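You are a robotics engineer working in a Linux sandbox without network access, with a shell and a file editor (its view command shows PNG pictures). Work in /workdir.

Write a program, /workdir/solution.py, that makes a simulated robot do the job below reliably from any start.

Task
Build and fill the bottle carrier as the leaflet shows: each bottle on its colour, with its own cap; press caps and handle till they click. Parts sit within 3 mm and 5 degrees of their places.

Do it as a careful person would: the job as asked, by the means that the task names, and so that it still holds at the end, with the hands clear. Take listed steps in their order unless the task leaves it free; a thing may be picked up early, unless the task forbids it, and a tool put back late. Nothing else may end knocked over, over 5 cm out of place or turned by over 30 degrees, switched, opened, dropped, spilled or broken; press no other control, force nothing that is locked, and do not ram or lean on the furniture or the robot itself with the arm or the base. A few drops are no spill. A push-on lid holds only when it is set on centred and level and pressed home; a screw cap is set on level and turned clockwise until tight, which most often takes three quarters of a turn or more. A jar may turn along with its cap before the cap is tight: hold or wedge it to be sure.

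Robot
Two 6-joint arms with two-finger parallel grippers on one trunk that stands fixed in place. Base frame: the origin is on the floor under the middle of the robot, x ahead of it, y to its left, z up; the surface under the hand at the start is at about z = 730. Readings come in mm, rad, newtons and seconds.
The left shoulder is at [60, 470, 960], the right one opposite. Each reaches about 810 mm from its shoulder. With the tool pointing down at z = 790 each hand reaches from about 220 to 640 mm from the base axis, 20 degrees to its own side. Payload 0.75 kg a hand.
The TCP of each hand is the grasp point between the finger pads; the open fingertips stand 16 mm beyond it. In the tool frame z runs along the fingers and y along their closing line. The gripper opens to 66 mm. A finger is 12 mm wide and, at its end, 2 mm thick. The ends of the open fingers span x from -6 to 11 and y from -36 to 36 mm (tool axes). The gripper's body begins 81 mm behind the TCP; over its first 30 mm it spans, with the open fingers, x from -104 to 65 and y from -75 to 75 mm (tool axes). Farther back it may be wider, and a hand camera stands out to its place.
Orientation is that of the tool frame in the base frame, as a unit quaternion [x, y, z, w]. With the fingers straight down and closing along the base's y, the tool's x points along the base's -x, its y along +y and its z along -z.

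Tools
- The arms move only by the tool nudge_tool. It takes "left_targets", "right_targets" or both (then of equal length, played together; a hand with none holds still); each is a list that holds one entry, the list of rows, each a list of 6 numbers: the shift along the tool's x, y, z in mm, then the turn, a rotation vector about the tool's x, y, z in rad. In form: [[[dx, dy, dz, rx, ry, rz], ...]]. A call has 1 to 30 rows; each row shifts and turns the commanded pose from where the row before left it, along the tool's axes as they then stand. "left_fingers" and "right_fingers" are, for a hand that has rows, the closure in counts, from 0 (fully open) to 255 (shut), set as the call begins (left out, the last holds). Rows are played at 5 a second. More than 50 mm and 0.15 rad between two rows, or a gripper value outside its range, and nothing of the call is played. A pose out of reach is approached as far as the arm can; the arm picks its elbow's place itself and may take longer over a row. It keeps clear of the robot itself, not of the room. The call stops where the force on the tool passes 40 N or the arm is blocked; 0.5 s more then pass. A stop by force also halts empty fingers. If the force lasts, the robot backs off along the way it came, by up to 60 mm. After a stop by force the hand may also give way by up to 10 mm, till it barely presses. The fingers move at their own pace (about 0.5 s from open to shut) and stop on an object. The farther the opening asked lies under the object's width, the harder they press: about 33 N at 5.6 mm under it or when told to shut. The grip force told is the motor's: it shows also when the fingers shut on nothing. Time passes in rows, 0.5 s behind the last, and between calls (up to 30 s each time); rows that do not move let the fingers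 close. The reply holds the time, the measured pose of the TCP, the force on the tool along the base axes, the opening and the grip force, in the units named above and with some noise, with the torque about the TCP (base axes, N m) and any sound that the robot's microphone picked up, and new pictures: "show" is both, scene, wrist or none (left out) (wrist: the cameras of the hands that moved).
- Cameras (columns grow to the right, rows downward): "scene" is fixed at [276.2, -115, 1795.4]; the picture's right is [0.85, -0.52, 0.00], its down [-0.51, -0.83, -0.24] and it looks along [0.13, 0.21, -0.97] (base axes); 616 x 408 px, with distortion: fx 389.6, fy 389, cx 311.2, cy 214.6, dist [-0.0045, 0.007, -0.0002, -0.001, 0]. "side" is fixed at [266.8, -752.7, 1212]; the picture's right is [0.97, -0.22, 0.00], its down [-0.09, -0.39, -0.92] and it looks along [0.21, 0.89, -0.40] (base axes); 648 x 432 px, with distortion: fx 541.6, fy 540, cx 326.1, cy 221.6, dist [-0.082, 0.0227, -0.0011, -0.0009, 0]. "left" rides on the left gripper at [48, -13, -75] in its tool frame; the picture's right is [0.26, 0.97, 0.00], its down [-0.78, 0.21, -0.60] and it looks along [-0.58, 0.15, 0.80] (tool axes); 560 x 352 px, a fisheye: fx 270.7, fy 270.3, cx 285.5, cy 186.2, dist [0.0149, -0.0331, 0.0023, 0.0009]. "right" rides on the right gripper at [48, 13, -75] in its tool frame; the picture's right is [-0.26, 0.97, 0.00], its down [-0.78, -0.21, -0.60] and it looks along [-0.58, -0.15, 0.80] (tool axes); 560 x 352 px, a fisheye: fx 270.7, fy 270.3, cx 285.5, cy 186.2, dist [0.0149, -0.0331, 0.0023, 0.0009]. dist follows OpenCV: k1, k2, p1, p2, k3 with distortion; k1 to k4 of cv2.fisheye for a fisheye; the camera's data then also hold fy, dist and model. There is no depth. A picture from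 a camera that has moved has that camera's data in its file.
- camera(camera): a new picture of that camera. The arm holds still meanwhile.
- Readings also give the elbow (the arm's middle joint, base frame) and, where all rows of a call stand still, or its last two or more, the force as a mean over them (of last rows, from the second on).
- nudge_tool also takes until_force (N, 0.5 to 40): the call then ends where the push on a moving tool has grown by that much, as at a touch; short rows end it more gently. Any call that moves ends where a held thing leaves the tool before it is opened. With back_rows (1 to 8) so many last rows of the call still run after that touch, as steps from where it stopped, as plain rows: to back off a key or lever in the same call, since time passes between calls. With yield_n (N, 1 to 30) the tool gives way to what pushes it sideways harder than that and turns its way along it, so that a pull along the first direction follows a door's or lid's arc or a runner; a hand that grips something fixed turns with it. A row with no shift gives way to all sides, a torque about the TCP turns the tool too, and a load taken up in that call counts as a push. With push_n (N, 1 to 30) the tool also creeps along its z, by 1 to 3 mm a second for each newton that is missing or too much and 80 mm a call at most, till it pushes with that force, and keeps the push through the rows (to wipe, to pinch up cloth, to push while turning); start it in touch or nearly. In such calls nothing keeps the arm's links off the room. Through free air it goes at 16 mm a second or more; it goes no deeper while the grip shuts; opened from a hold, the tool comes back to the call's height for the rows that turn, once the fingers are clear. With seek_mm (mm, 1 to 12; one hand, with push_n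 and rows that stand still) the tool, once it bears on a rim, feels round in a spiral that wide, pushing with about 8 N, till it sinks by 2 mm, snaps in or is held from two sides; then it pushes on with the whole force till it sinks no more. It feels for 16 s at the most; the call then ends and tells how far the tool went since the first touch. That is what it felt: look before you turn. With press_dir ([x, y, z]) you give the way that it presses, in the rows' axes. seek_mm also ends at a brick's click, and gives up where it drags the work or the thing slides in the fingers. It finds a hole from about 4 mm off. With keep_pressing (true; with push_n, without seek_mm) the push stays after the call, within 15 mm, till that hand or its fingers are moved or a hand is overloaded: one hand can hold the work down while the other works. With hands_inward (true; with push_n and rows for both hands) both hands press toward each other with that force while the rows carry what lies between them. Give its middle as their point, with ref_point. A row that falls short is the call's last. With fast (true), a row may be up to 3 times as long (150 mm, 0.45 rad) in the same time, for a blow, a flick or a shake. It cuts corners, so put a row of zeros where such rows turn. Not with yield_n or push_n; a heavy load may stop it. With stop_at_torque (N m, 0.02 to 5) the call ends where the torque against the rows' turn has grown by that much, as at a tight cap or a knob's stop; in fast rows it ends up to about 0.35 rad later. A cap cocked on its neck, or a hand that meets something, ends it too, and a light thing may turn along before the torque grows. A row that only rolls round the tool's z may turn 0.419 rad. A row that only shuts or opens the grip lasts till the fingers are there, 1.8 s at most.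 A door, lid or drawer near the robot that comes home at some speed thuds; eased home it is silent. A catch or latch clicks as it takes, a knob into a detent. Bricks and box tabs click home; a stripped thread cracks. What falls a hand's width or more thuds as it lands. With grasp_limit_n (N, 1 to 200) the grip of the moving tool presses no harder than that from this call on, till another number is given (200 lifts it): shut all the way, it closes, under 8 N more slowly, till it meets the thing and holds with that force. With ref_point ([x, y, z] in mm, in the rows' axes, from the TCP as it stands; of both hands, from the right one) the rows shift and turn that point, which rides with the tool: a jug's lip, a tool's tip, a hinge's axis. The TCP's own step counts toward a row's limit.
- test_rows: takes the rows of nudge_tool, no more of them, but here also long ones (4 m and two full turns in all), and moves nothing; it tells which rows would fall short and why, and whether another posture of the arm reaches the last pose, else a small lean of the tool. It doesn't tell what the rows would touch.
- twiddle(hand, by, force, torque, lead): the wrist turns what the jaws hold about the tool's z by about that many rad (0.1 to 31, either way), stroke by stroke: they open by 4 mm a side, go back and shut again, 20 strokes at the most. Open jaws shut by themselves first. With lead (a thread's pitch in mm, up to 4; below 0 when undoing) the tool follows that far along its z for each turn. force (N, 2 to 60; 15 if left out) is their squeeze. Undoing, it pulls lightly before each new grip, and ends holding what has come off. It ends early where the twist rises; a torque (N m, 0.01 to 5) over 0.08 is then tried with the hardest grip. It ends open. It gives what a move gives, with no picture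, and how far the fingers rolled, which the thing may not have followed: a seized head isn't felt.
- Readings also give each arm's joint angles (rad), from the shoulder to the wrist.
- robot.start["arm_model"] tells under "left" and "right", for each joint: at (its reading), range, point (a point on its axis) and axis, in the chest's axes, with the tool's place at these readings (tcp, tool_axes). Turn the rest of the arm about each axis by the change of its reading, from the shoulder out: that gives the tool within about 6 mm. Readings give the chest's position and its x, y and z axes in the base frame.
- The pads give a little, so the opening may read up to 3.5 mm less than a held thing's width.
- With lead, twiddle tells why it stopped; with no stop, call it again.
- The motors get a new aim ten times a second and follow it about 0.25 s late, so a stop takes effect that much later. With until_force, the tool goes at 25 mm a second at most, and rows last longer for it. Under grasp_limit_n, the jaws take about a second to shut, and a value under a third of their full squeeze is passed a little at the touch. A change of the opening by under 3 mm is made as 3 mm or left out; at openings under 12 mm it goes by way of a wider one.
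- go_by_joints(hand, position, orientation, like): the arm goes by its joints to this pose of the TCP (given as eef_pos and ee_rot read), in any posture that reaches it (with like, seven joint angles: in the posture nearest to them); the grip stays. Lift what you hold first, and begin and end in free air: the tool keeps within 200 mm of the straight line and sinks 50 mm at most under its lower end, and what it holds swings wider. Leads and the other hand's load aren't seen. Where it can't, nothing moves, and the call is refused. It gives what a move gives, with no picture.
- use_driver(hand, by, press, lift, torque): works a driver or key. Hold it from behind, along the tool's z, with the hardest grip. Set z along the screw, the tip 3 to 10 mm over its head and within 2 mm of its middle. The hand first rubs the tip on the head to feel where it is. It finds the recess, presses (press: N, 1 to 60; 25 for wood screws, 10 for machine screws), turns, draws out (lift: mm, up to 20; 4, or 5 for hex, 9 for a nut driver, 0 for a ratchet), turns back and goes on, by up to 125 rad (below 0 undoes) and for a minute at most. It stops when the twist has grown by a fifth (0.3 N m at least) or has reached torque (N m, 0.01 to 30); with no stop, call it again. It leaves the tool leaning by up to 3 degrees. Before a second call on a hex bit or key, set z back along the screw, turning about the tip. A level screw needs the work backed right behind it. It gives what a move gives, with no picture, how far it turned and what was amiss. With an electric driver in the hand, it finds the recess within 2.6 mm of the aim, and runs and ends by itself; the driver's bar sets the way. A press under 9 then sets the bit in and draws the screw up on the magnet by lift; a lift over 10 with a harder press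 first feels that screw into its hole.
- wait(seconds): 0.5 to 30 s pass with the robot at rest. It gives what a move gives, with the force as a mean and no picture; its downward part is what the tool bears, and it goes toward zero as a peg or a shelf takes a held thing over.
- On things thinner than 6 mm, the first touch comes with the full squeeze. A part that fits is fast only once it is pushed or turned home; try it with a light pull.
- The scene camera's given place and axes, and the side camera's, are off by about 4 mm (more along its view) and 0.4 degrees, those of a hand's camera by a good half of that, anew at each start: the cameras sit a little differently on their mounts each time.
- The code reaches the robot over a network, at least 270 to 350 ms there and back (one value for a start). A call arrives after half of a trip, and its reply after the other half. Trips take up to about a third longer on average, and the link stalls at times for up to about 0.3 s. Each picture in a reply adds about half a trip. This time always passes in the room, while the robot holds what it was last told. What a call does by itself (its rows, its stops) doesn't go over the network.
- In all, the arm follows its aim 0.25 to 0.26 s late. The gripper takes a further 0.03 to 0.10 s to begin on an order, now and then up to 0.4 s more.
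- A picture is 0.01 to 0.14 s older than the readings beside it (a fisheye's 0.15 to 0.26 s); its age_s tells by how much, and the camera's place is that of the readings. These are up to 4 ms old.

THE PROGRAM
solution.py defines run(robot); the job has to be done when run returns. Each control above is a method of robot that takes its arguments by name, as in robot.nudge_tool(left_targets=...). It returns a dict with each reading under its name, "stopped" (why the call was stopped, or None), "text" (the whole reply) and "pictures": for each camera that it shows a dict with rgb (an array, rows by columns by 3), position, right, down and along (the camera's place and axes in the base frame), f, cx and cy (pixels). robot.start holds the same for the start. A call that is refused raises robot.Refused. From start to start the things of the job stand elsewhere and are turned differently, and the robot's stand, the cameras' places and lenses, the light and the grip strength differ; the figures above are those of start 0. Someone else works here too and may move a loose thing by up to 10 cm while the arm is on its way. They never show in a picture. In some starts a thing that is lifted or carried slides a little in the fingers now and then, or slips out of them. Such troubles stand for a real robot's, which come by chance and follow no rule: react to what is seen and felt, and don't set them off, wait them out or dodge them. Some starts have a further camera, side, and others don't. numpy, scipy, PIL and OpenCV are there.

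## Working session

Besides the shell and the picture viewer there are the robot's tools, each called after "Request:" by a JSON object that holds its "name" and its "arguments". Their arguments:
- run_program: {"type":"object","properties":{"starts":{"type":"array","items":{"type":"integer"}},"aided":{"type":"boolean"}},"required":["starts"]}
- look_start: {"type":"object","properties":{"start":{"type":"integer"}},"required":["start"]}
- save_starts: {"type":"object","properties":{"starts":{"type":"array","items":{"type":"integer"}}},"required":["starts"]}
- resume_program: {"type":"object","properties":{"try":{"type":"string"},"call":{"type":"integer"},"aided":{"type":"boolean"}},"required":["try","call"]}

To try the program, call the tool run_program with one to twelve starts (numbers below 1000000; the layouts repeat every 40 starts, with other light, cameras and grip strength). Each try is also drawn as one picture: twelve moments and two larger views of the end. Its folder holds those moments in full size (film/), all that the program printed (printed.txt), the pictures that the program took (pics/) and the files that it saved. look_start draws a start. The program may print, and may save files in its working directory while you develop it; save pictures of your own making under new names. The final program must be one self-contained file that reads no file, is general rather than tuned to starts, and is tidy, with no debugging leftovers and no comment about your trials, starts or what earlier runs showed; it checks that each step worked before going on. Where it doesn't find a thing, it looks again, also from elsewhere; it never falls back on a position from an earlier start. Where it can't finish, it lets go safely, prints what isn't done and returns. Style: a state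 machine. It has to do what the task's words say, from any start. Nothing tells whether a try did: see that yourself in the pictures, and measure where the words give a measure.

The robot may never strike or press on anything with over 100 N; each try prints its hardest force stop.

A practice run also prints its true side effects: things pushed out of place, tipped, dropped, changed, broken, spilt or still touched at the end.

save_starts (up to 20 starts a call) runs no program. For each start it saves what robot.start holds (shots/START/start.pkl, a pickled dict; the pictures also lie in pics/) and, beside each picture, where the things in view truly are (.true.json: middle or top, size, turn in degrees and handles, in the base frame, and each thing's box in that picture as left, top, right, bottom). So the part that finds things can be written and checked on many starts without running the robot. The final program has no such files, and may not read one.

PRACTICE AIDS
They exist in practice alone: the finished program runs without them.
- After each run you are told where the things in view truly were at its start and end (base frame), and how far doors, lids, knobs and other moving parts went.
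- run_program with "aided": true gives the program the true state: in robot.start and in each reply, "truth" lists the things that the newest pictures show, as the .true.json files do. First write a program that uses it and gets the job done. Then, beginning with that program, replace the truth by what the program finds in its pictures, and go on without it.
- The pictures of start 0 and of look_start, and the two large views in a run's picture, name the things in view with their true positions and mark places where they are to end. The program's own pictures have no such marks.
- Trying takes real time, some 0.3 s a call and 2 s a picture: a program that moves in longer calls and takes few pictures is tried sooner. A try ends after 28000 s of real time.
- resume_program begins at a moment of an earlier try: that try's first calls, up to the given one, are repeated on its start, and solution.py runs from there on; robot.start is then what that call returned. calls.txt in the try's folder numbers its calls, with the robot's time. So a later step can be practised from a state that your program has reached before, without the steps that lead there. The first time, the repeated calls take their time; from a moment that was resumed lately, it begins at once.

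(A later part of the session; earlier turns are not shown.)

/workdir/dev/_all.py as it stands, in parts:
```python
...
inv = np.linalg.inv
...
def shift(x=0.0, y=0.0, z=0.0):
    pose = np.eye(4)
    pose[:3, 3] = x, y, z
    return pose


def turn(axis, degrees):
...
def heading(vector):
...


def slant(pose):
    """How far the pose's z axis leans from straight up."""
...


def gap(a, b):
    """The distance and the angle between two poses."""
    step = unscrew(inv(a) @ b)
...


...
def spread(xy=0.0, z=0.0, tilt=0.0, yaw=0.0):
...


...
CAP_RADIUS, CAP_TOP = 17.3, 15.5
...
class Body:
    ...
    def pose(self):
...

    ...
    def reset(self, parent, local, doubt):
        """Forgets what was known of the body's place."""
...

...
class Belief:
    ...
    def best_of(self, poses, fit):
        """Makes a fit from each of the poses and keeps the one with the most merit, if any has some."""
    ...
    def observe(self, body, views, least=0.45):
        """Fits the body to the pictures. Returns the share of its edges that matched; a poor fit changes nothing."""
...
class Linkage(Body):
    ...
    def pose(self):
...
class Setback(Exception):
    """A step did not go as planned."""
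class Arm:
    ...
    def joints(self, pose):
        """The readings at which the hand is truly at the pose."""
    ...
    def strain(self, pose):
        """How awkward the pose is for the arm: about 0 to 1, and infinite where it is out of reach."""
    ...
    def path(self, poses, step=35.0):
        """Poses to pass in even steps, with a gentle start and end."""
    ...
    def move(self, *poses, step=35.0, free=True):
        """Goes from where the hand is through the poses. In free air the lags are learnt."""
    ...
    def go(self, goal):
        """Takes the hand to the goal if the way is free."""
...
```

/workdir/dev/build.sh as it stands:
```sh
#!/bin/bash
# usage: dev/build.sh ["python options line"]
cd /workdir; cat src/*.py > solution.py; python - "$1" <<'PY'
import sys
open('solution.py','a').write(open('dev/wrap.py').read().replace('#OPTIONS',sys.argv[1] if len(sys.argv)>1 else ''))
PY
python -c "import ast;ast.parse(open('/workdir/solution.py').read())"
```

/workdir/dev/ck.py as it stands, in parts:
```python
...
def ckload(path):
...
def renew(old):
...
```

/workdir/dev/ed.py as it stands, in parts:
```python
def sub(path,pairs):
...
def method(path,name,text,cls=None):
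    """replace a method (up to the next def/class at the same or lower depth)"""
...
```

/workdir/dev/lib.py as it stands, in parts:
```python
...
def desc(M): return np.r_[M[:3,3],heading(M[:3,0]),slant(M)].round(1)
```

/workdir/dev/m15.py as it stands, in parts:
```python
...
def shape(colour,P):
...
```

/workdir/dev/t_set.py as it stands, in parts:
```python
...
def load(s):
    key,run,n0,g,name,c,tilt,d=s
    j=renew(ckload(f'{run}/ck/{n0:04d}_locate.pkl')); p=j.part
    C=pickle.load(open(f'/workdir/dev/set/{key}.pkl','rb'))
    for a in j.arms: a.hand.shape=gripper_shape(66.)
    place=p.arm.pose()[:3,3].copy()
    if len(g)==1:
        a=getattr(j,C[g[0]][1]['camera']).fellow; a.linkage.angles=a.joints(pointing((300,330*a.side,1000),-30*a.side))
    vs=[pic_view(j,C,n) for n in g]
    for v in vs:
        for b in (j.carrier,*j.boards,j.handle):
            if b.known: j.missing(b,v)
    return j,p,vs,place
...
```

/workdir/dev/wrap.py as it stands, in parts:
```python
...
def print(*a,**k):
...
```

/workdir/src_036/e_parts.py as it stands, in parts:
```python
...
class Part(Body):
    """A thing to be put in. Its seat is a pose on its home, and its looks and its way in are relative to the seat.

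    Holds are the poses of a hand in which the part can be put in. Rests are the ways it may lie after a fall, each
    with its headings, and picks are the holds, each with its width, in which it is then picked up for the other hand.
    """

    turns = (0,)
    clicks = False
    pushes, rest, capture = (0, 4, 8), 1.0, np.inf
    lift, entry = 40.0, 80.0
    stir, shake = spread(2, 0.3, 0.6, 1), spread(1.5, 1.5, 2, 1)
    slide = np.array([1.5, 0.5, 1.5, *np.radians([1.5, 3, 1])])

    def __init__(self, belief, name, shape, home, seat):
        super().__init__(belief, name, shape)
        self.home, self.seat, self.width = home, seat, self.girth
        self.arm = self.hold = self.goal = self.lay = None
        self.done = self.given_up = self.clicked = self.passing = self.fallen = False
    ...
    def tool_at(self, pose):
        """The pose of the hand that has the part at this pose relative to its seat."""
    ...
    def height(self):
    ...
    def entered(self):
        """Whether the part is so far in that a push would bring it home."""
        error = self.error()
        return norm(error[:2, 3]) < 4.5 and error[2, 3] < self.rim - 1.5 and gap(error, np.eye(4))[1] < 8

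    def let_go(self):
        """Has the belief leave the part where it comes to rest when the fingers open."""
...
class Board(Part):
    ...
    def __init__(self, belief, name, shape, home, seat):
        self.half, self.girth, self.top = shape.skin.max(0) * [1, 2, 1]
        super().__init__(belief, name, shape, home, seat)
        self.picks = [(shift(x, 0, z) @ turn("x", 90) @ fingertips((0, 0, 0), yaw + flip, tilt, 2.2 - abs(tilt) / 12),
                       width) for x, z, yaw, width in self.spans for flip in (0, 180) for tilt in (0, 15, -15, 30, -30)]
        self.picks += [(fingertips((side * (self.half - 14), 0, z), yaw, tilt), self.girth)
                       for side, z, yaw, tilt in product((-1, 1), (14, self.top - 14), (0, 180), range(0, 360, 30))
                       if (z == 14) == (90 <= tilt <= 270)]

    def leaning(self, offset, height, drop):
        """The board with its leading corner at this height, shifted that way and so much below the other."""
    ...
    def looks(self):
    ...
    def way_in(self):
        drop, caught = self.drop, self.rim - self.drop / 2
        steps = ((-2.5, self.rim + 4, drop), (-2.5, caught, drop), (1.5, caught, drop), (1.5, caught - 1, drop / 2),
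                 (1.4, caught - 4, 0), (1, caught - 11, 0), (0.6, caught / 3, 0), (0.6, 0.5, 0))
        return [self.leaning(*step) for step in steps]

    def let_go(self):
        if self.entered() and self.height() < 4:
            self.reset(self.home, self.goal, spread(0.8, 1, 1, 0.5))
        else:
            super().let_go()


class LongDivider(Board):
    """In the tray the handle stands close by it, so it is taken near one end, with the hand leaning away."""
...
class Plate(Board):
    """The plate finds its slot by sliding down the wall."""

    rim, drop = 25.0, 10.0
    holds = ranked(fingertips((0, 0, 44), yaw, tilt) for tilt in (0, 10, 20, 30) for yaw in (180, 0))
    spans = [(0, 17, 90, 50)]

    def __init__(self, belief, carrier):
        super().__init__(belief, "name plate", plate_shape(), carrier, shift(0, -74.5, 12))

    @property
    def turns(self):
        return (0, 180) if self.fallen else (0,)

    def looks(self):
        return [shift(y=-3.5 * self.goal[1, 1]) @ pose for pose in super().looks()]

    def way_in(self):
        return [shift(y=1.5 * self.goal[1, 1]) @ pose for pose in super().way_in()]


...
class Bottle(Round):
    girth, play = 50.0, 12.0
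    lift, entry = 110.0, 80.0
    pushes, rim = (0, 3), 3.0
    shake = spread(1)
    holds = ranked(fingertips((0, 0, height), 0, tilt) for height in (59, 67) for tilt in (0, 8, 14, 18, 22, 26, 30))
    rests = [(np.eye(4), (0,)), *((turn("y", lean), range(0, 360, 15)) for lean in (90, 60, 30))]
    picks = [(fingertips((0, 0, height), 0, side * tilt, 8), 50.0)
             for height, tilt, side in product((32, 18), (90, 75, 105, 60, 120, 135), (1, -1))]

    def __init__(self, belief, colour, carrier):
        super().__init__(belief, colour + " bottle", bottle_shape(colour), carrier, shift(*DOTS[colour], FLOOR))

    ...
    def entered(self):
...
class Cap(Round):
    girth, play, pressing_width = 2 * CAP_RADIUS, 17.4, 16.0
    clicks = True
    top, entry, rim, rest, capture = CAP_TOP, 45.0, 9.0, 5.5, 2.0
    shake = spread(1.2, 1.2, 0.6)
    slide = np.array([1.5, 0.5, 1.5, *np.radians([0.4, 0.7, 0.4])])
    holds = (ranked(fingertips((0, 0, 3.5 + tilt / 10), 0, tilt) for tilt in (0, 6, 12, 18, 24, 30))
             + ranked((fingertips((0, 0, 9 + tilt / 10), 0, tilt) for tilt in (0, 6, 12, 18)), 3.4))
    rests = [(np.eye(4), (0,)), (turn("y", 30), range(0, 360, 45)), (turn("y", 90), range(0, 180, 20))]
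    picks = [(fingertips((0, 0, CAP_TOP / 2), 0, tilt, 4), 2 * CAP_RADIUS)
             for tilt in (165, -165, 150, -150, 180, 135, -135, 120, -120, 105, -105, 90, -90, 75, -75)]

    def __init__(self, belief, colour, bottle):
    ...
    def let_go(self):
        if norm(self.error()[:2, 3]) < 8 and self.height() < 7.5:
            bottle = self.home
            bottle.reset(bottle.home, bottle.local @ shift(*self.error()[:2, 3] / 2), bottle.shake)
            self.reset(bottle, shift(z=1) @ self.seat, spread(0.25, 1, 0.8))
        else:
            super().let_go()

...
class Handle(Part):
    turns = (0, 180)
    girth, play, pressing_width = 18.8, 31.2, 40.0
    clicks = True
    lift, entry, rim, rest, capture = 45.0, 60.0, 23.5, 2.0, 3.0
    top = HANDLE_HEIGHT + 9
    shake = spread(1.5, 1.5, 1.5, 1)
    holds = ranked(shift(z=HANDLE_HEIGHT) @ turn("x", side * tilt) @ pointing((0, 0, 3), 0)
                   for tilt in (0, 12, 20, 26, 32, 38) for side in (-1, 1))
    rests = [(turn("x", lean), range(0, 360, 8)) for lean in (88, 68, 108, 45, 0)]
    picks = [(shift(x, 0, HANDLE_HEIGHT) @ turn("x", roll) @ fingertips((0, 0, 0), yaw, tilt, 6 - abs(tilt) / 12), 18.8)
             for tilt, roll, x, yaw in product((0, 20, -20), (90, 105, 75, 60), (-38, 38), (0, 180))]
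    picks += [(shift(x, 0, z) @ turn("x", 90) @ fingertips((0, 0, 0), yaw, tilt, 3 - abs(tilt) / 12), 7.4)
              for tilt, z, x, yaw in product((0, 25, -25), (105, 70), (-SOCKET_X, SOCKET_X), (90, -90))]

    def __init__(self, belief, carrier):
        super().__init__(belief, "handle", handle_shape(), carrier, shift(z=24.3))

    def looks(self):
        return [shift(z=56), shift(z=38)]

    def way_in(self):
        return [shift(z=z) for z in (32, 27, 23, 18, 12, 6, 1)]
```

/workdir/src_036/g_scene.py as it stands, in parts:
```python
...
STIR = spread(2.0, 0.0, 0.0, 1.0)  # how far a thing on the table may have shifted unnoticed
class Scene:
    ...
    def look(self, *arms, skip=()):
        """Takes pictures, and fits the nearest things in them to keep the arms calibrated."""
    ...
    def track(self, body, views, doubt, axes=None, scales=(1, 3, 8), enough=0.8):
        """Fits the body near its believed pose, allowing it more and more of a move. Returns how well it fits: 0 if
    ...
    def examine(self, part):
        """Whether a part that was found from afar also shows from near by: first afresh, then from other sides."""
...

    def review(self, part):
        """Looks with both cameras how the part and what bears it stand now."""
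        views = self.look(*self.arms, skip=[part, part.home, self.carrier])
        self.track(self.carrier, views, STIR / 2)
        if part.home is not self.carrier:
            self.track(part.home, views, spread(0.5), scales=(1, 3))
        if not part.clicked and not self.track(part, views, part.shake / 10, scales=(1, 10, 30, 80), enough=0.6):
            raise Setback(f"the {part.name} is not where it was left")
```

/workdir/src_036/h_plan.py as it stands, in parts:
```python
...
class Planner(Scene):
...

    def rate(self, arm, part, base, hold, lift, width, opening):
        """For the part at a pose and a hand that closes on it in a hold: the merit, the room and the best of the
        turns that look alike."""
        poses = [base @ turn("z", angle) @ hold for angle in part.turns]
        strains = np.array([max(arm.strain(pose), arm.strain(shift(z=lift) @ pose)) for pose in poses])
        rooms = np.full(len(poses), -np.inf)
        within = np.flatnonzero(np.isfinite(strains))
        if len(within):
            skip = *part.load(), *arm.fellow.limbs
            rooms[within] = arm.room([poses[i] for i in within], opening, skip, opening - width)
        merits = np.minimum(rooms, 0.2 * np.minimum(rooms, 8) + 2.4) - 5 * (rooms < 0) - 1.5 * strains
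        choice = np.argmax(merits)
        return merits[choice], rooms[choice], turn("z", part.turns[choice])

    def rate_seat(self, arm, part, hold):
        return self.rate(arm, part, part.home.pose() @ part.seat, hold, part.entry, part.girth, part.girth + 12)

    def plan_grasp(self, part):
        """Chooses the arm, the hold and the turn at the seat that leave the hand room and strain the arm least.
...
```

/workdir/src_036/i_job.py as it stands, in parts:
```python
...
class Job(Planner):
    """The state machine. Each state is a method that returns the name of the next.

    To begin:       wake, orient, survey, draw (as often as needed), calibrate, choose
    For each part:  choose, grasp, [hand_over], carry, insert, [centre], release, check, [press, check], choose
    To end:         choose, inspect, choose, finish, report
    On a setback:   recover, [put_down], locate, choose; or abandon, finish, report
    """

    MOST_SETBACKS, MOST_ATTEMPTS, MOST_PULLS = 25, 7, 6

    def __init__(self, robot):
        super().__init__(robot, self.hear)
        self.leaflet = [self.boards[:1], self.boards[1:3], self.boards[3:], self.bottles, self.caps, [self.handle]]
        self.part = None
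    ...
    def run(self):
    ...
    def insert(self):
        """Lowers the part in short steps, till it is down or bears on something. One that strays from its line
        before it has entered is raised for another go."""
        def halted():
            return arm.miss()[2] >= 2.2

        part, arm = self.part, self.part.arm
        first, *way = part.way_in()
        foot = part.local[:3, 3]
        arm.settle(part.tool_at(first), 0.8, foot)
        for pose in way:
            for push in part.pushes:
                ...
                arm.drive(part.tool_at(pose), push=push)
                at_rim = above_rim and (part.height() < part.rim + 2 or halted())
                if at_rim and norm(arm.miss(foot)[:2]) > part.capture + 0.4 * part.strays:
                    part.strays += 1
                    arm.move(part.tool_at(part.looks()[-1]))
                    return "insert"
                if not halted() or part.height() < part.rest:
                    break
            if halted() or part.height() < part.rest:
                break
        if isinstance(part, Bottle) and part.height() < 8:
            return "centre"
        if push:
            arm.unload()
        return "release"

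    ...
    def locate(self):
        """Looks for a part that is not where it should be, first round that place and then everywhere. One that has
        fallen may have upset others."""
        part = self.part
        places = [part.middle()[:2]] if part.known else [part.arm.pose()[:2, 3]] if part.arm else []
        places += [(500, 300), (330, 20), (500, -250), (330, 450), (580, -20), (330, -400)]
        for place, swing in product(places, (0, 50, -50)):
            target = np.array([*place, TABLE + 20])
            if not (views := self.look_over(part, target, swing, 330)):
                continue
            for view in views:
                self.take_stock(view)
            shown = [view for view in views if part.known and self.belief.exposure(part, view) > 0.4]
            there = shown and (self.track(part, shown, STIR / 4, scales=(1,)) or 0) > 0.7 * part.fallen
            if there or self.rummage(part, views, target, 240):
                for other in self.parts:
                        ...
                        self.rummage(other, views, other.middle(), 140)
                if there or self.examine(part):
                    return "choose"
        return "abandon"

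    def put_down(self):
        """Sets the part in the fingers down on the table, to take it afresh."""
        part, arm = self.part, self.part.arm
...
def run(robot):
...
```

```bash
cd /workdir; cp -r src src_037; cat dev/ed.py; cat > /tmp/e1.py <<'E'
import sys; sys.path.insert(0,'/workdir/dev')
from ed import *
sub('e_parts.py',[
('''    """A thing to be put in. Its seat is a pose on its home, and its looks and its way in are relative to the seat.
''','''    """A thing to be put in. Its seat is a pose on its home, and its looks and its way in are relative to the seat.
    On that way it may bear on something from the height rim on, is safely in below inside, and is down below rest.
'''),
('''    turns = (0,)
    clicks = False
    pushes, rest, capture = (0, 4, 8), 1.0, np.inf
''','''    turns = leans = (0,)
    clicks = False
    pushes, rest, capture = (0, 4, 8), 1.0, np.inf
'''),
('''error[2, 3] < self.rim - 1.5 and gap(error, np.eye(4))[1] < 8
''','''error[2, 3] < self.inside and gap(error, np.eye(4))[1] < 8

    def cocked(self):
        """The poses on its home in which the part may stick when it has not gone in."""
        return []
'''),
('''        self.half, self.girth, self.top = shape.skin.max(0) * [1, 2, 1]
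''','''        self.half, self.girth, self.top = shape.skin.max(0) * [1, 2, 1]
        self.inside, self.leans = self.rim - self.drop, np.degrees([-0.5, 0.5]) * self.drop / self.half
'''),
('''        return [self.leaning(*step) for step in steps]

''','''        return [self.leaning(*step) for step in steps]

    def cocked(self):
        """With one corner in, the lower edge lies on the rim at one end and the side leans on it at the other."""
        sines = [np.sin(np.arcsin(share * self.rim / self.half) / 2) for share in (0.4, 0.7, 0.9, 1)]
        poses = [self.leaning(-2 * self.half * sine ** 2, self.rim - 2 * self.half * sine * np.sqrt(1 - sine ** 2),
                              2 * self.half * sine) for sine in sines]
        return [self.goal @ turn("z", angle) @ pose @ turn("z", -angle) for pose in poses for angle in (0, 180)]

'''),
('''    """The plate finds its slot by sliding down the wall."""
''','''    """The plate finds its slot by sliding down the wall, with the leading corner turned against it."""
'''),
('''        return [shift(y=1.5 * self.goal[1, 1]) @ pose for pose in super().way_in()]
''','''        side, way = self.goal[1, 1], super().way_in()
        skew = shift(self.half - self.mishaps, side * self.mishaps) @ turn("z", 4 * side) @ shift(-self.half)
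        return [shift(y=1.5 * side) @ pose for pose in (*skew @ way[:2], *way[2:])]
'''),
('''    pushes, rim = (0, 3), 3.0
''','''    pushes, rim, inside = (0, 3), 3.0, 8.0
'''),
('''    top, entry, rim, rest, capture = CAP_TOP, 45.0, 9.0, 5.5, 2.0
''','''    top, entry, rim, inside, rest, capture = CAP_TOP, 45.0, 9.0, 7.5, 5.5, 2.0
'''),
('''< 8 and self.height() < 7.5:''','''< 8 and self.height() < self.inside:'''),
('''    lift, entry, rim, rest, capture = 45.0, 60.0, 23.5, 2.0, 3.0
''','''    lift, entry, rim, inside, rest, capture = 45.0, 60.0, 23.5, 22.0, 2.0, 3.0
'''),
])
sub('h_plan.py',[
('''    def rate(self, arm, part, base, hold, lift, width, opening):
        """For the part at a pose and a hand that closes on it in a hold: the merit, the room and the best of the
        turns that look alike."""
        poses = [base @ turn("z", angle) @ hold for angle in part.turns]
        strains = np.array([max(arm.strain(pose), arm.strain(shift(z=lift) @ pose)) for pose in poses])
''','''    def rate(self, arm, part, base, hold, lift, width, opening, leans=(0,)):
        """For the part at a pose and a hand that closes on it in a hold: the merit, the room and the best of the
        turns that look alike. The arm also has to reach it when it is lifted and leans."""
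        poses = [base @ turn("z", angle) @ hold for angle in part.turns]
        swings = [inv(hold) @ turn("y", lean) @ hold for lean in leans]
        strains = np.array([max(map(arm.strain, (pose, *shift(z=lift) @ pose @ swings))) for pose in poses])
'''),
('''        return self.rate(arm, part, part.home.pose() @ part.seat, hold, part.entry, part.girth, part.girth + 12)
''','''        seat = part.home.pose() @ part.seat
        return self.rate(arm, part, seat, hold, part.entry, part.girth, part.girth + 12, part.leans)
'''),
])
sub('g_scene.py',[
('''        """Looks with both cameras how the part and what bears it stand now."""
        views''','''        """Looks with both cameras how the part and what bears it stand now."""
        def fit(pose):
            if pose is None:
                return self.track(part, views, part.shake / 10, scales=(1, 10, 30, 80), enough=0.6) or 0
            part.reset(part.home, pose, part.shake)
            return (self.track(part, views, part.shake / 10, scales=(1,)) or 0) - 0.1

        views'''),
('''        if not part.clicked and not self.track(part, views, part.shake / 10, scales=(1, 10, 30, 80), enough=0.6):
''','''        if not part.clicked and not self.belief.best_of([None, *part.cocked()], fit):
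'''),
])
sub('i_job.py',[
('''        """Lowers the part in short steps, till it is down or bears on something. One that strays from its line
        before it has entered is raised for another go."""
''','''        """Lowers the part in short steps, till it is down or bears on something. One that strays from its line or
        stops before it is safely in is raised for another go."""
'''),
('''        if isinstance(part, Bottle) and part.height() < 8:
            return "centre"
''','''        if part.height() > part.inside and part.mishaps < 3:
            part.mishaps += 1
            arm.move(part.tool_at(part.looks()[-1]))
            return "carry"
        if isinstance(part, Bottle) and part.height() < part.inside:
            return "centre"
'''),
('''                if there or self.examine(part):
                    return "choose"
''','''                if there or self.examine(part):
                    if not part.entered():
                        return "choose"
                    part.let_go()
                    return "check"
'''),
('''    On a setback:   recover, [put_down], locate, choose; or abandon, finish, report''','''    On a setback:   recover, [put_down], locate, [check], choose; or abandon, finish, report'''),
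])
E
python /tmp/e1.py; cd dev; cat > k4.py <<'E'
from ck import *
import time
for f in sorted(glob.glob('../runs/03[2-8]*/ck/*_grasp.pkl')):
    n=int(os.path.basename(f)[:4]); run=os.path.dirname(os.path.dirname(f))
    l=[l for l in open(run+'/out.txt') if l.startswith(f'== {n} grasp')]
    if not l or 'plate' not in l[0]: continue
    try: job=renew(ckload(f))
    except Exception as e: continue
    p=job.part
    if p.fallen: continue
    def info():
        a=p.arm; p.local,keep=inv(p.hold),p.local
        el=[np.degrees(a.joints(p.tool_at(x))[2]) for x in (*p.looks(),*p.way_in())]; p.local=keep
        return f'{a.name} tilt {180-slant(p.hold):.0f} yaw {heading(p.hold[:3,1]):.0f} elbow {min(el):.0f} '
    s=info(); r=job.plan_grasp(p); print(run[8:],desc(job.carrier.pose())[[0,1,3]],s,'->',info(),round(r,1))
E
OMP_NUM_THREADS=1 python k4.py
```

```text
def sub(path,pairs):
    s=open('/workdir/src/'+path).read()
    for a,b in pairs:
        assert s.count(a)==1,(path,a,s.count(a))
        s=s.replace(a,b)
    open('/workdir/src/'+path,'w').write(s)
def method(path,name,text,cls=None):
    """replace a method (up to the next def/class at the same or lower depth)"""
    import re
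    s=open('/workdir/src/'+path).read(); o=s.index('class '+cls) if cls else 0
    a=s.index('    def '+name+'(',o); m=re.compile(r'\n(    def |    @|    # -|\nclass |\ndef )').search(s,a+5)
    b=m.start()+1 if m else len(s)
    tail='' if not m or not text else '\n' if not m[1].startswith('\n') else '\n'
    s=s[:a]+(text.strip('\n')+'\n' if text else '')+tail+s[b:]
    open('/workdir/src/'+path,'w').write(s)
036_start1 [313.4  28.6  88.8] right tilt 20 yaw 90 elbow 36  -> right tilt 30 yaw 90 elbow 56  3.9
036_start23 [312.1  24.3 -91.9] right tilt 0 yaw -90 elbow 69  -> right tilt 10 yaw -90 elbow 82  5.0
036_start25 [319.   22.8  95.5] right tilt 20 yaw 90 elbow 31  -> right tilt 30 yaw 90 elbow 52  3.9
036_start28 [316.2   1.1  87.7] right tilt 10 yaw 90 elbow 27  -> right tilt 20 yaw 90 elbow 51  4.3
036_start29 [313.2  23.4 -90.8] right tilt 0 yaw -90 elbow 69  -> right tilt 10 yaw -90 elbow 82  5.0
036_start31 [313.7  -5.9  92.8] right tilt 10 yaw 90 elbow 31  -> right tilt 20 yaw 90 elbow 52  4.3
036_start33 [312.4  19.7 -87. ] right tilt 0 yaw -90 elbow 73  -> right tilt 10 yaw -90 elbow 85  5.0
036_start34 [312.4  26.3 -88. ] right tilt 0 yaw -90 elbow 69  -> right tilt 10 yaw -90 elbow 82  5.0
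036_start37 [310.9  22.2 -88.5] right tilt 0 yaw -90 elbow 70  -> right tilt 10 yaw -90 elbow 82  5.0
036_start4 [306.4  27.5 -89.9] right tilt 0 yaw -90 elbow 67  -> right tilt 10 yaw -90 elbow 80  5.0
036_start8 [303.1 -12.8 -86. ] right tilt 0 yaw -90 elbow 84  -> right tilt 0 yaw -90 elbow 84  6.3
038_start59 [310.9  30.4 -90.6] right tilt 0 yaw -90 elbow 66  -> right tilt 10 yaw -90 elbow 79  5.0
038_start62 [302.3  17.6  90.6] right tilt 10 yaw 90 elbow 12  -> right tilt 20 yaw 90 elbow 46  4.3
```

```bash
cd /workdir; cat > /tmp/e2.py <<'E'
import sys; sys.path.insert(0,'/workdir/dev')
from ed import *
method('e_parts.py','cocked','''
    def cocked(self):
        """With one corner in, the lower edge lies on the rim at one end and the side leans on it at the other."""
        depths = self.rim * np.array([0.4, 0.7, 0.9, 0.99])
        sines = np.sin(np.arcsin(depths / self.half) / 2)
        poses = map(self.leaning, -2 * self.half * sines ** 2, self.rim - depths, 2 * self.half * sines)
        return [self.goal @ turn("z", angle) @ pose @ turn("z", -angle) for pose in poses for angle in (0, 180)]
''','Board')
method('g_scene.py','review','''
    def review(self, part):
        """Looks with both cameras how the part and what bears it stand now."""
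        def fit(pose):
            part.reset(part.home, pose, part.shake)
            quality = self.belief.observe(part, views) or 0
            return quality if quality > max(0.7, nearby + 0.1) else 0

        views = self.look(*self.arms, skip=[part, part.home, self.carrier])
        self.track(self.carrier, views, STIR / 2)
        if part.home is not self.carrier:
            self.track(part.home, views, spread(0.5), scales=(1, 3))
        if not part.clicked:
            nearby = self.track(part, views, part.shake / 10, scales=(1, 10, 30, 80), enough=0.6) or 0
            if not (self.belief.best_of(part.cocked(), fit) or nearby):
                raise Setback(f"the {part.name} is not where it was left")
''')
sub('i_job.py',[
('''            if halted() or part.height() < part.rest:
                break
        if part.height() >''','''            if halted() and arm.force > 7 or part.height() < part.rest:
                break
        if part.height() >'''),
])
E
python /tmp/e2.py; tail -22 src/g_scene.py; sed -n '/def cocked/,/def let_go/p' src/e_parts.py; sed -n '/def insert/,/def centre/p' src/i_job.py; awk 'length>120' src/*.py; cd dev; OMP_NUM_THREADS=1 timeout 500 python fake.py "[7]" | tail -5
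```

```text
                return False
        if aloft:
            arm.meet(body.pose() @ hold)
        else:
            arm.settle(body.pose() @ hold, 1.2)
        return True

    def review(self, part):
        """Looks with both cameras how the part and what bears it stand now."""
        def fit(pose):
            part.reset(part.home, pose, part.shake)
            quality = self.belief.observe(part, views) or 0
            return quality if quality > max(0.7, nearby + 0.1) else 0

        views = self.look(*self.arms, skip=[part, part.home, self.carrier])
        self.track(self.carrier, views, STIR / 2)
        if part.home is not self.carrier:
            self.track(part.home, views, spread(0.5), scales=(1, 3))
        if not part.clicked:
            nearby = self.track(part, views, part.shake / 10, scales=(1, 10, 30, 80), enough=0.6) or 0
            if not (self.belief.best_of(part.cocked(), fit) or nearby):
                raise Setback(f"the {part.name} is not where it was left")
    def cocked(self):
        """The poses on its home in which the part may stick when it has not gone in."""
        return []

    def let_go(self):
    def cocked(self):
        """With one corner in, the lower edge lies on the rim at one end and the side leans on it at the other."""
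        depths = self.rim * np.array([0.4, 0.7, 0.9, 0.99])
        sines = np.sin(np.arcsin(depths / self.half) / 2)
        poses = map(self.leaning, -2 * self.half * sines ** 2, self.rim - depths, 2 * self.half * sines)
        return [self.goal @ turn("z", angle) @ pose @ turn("z", -angle) for pose in poses for angle in (0, 180)]

    def let_go(self):
    def insert(self):
        """Lowers the part in short steps, till it is down or bears on something. One that strays from its line or
        stops before it is safely in is raised for another go."""
        def halted():
            return arm.miss()[2] >= 2.2

        part, arm = self.part, self.part.arm
        first, *way = part.way_in()
        foot = part.local[:3, 3]
        arm.settle(part.tool_at(first), 0.8, foot)
        for pose in way:
            for push in part.pushes:
                above_rim = part.height() > part.rim
                if above_rim and not push:
                    arm.steer(foot)
                arm.drive(part.tool_at(pose), push=push)
                at_rim = above_rim and (part.height() < part.rim + 2 or halted())
                if at_rim and norm(arm.miss(foot)[:2]) > part.capture + 0.4 * part.strays:
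                    part.strays += 1
                    arm.move(part.tool_at(part.looks()[-1]))
                    return "insert"
                if not halted() or part.height() < part.rest:
                    break
            if halted() and arm.force > 7 or part.height() < part.rest:
                break
        if part.height() > part.inside and part.mishaps < 3:
            part.mishaps += 1
            arm.move(part.tool_at(part.looks()[-1]))
            return "carry"
        if isinstance(part, Bottle) and part.height() < part.inside:
            return "centre"
        if push:
            arm.unload()
        return "release"

    def centre(self):
The carrier is built and filled.
7 25s [306.  24. -90.] [306.  24. -90.] loR48/2 shR20/15 shR0/10 naR10/5 grL22/9 puL14/6 orL8/6 yeL14/6 reL0/7 blL0/7 reL0/4 orL0/4 yeL12/4 blL0/4 puL6/4 grL0/2 haR20/30 []
```

```bash
cd /workdir; grep -H "^END carrier" runs/0[23]*/out.txt | sed 's/.*start\([0-9]*\).*\[/\1 /; s/\]//' | awk '$5>45{print $1%40}' | sort -n | uniq | tr '\n' ' '; dev/build.sh "UNTIL='PX.n>330 or isinstance(job.part,Bottle)'; OVERLAY=False"
```

```text
1 2 12 15 16 17 20 22 24 25 26 28 30 31 32 35 36 
```

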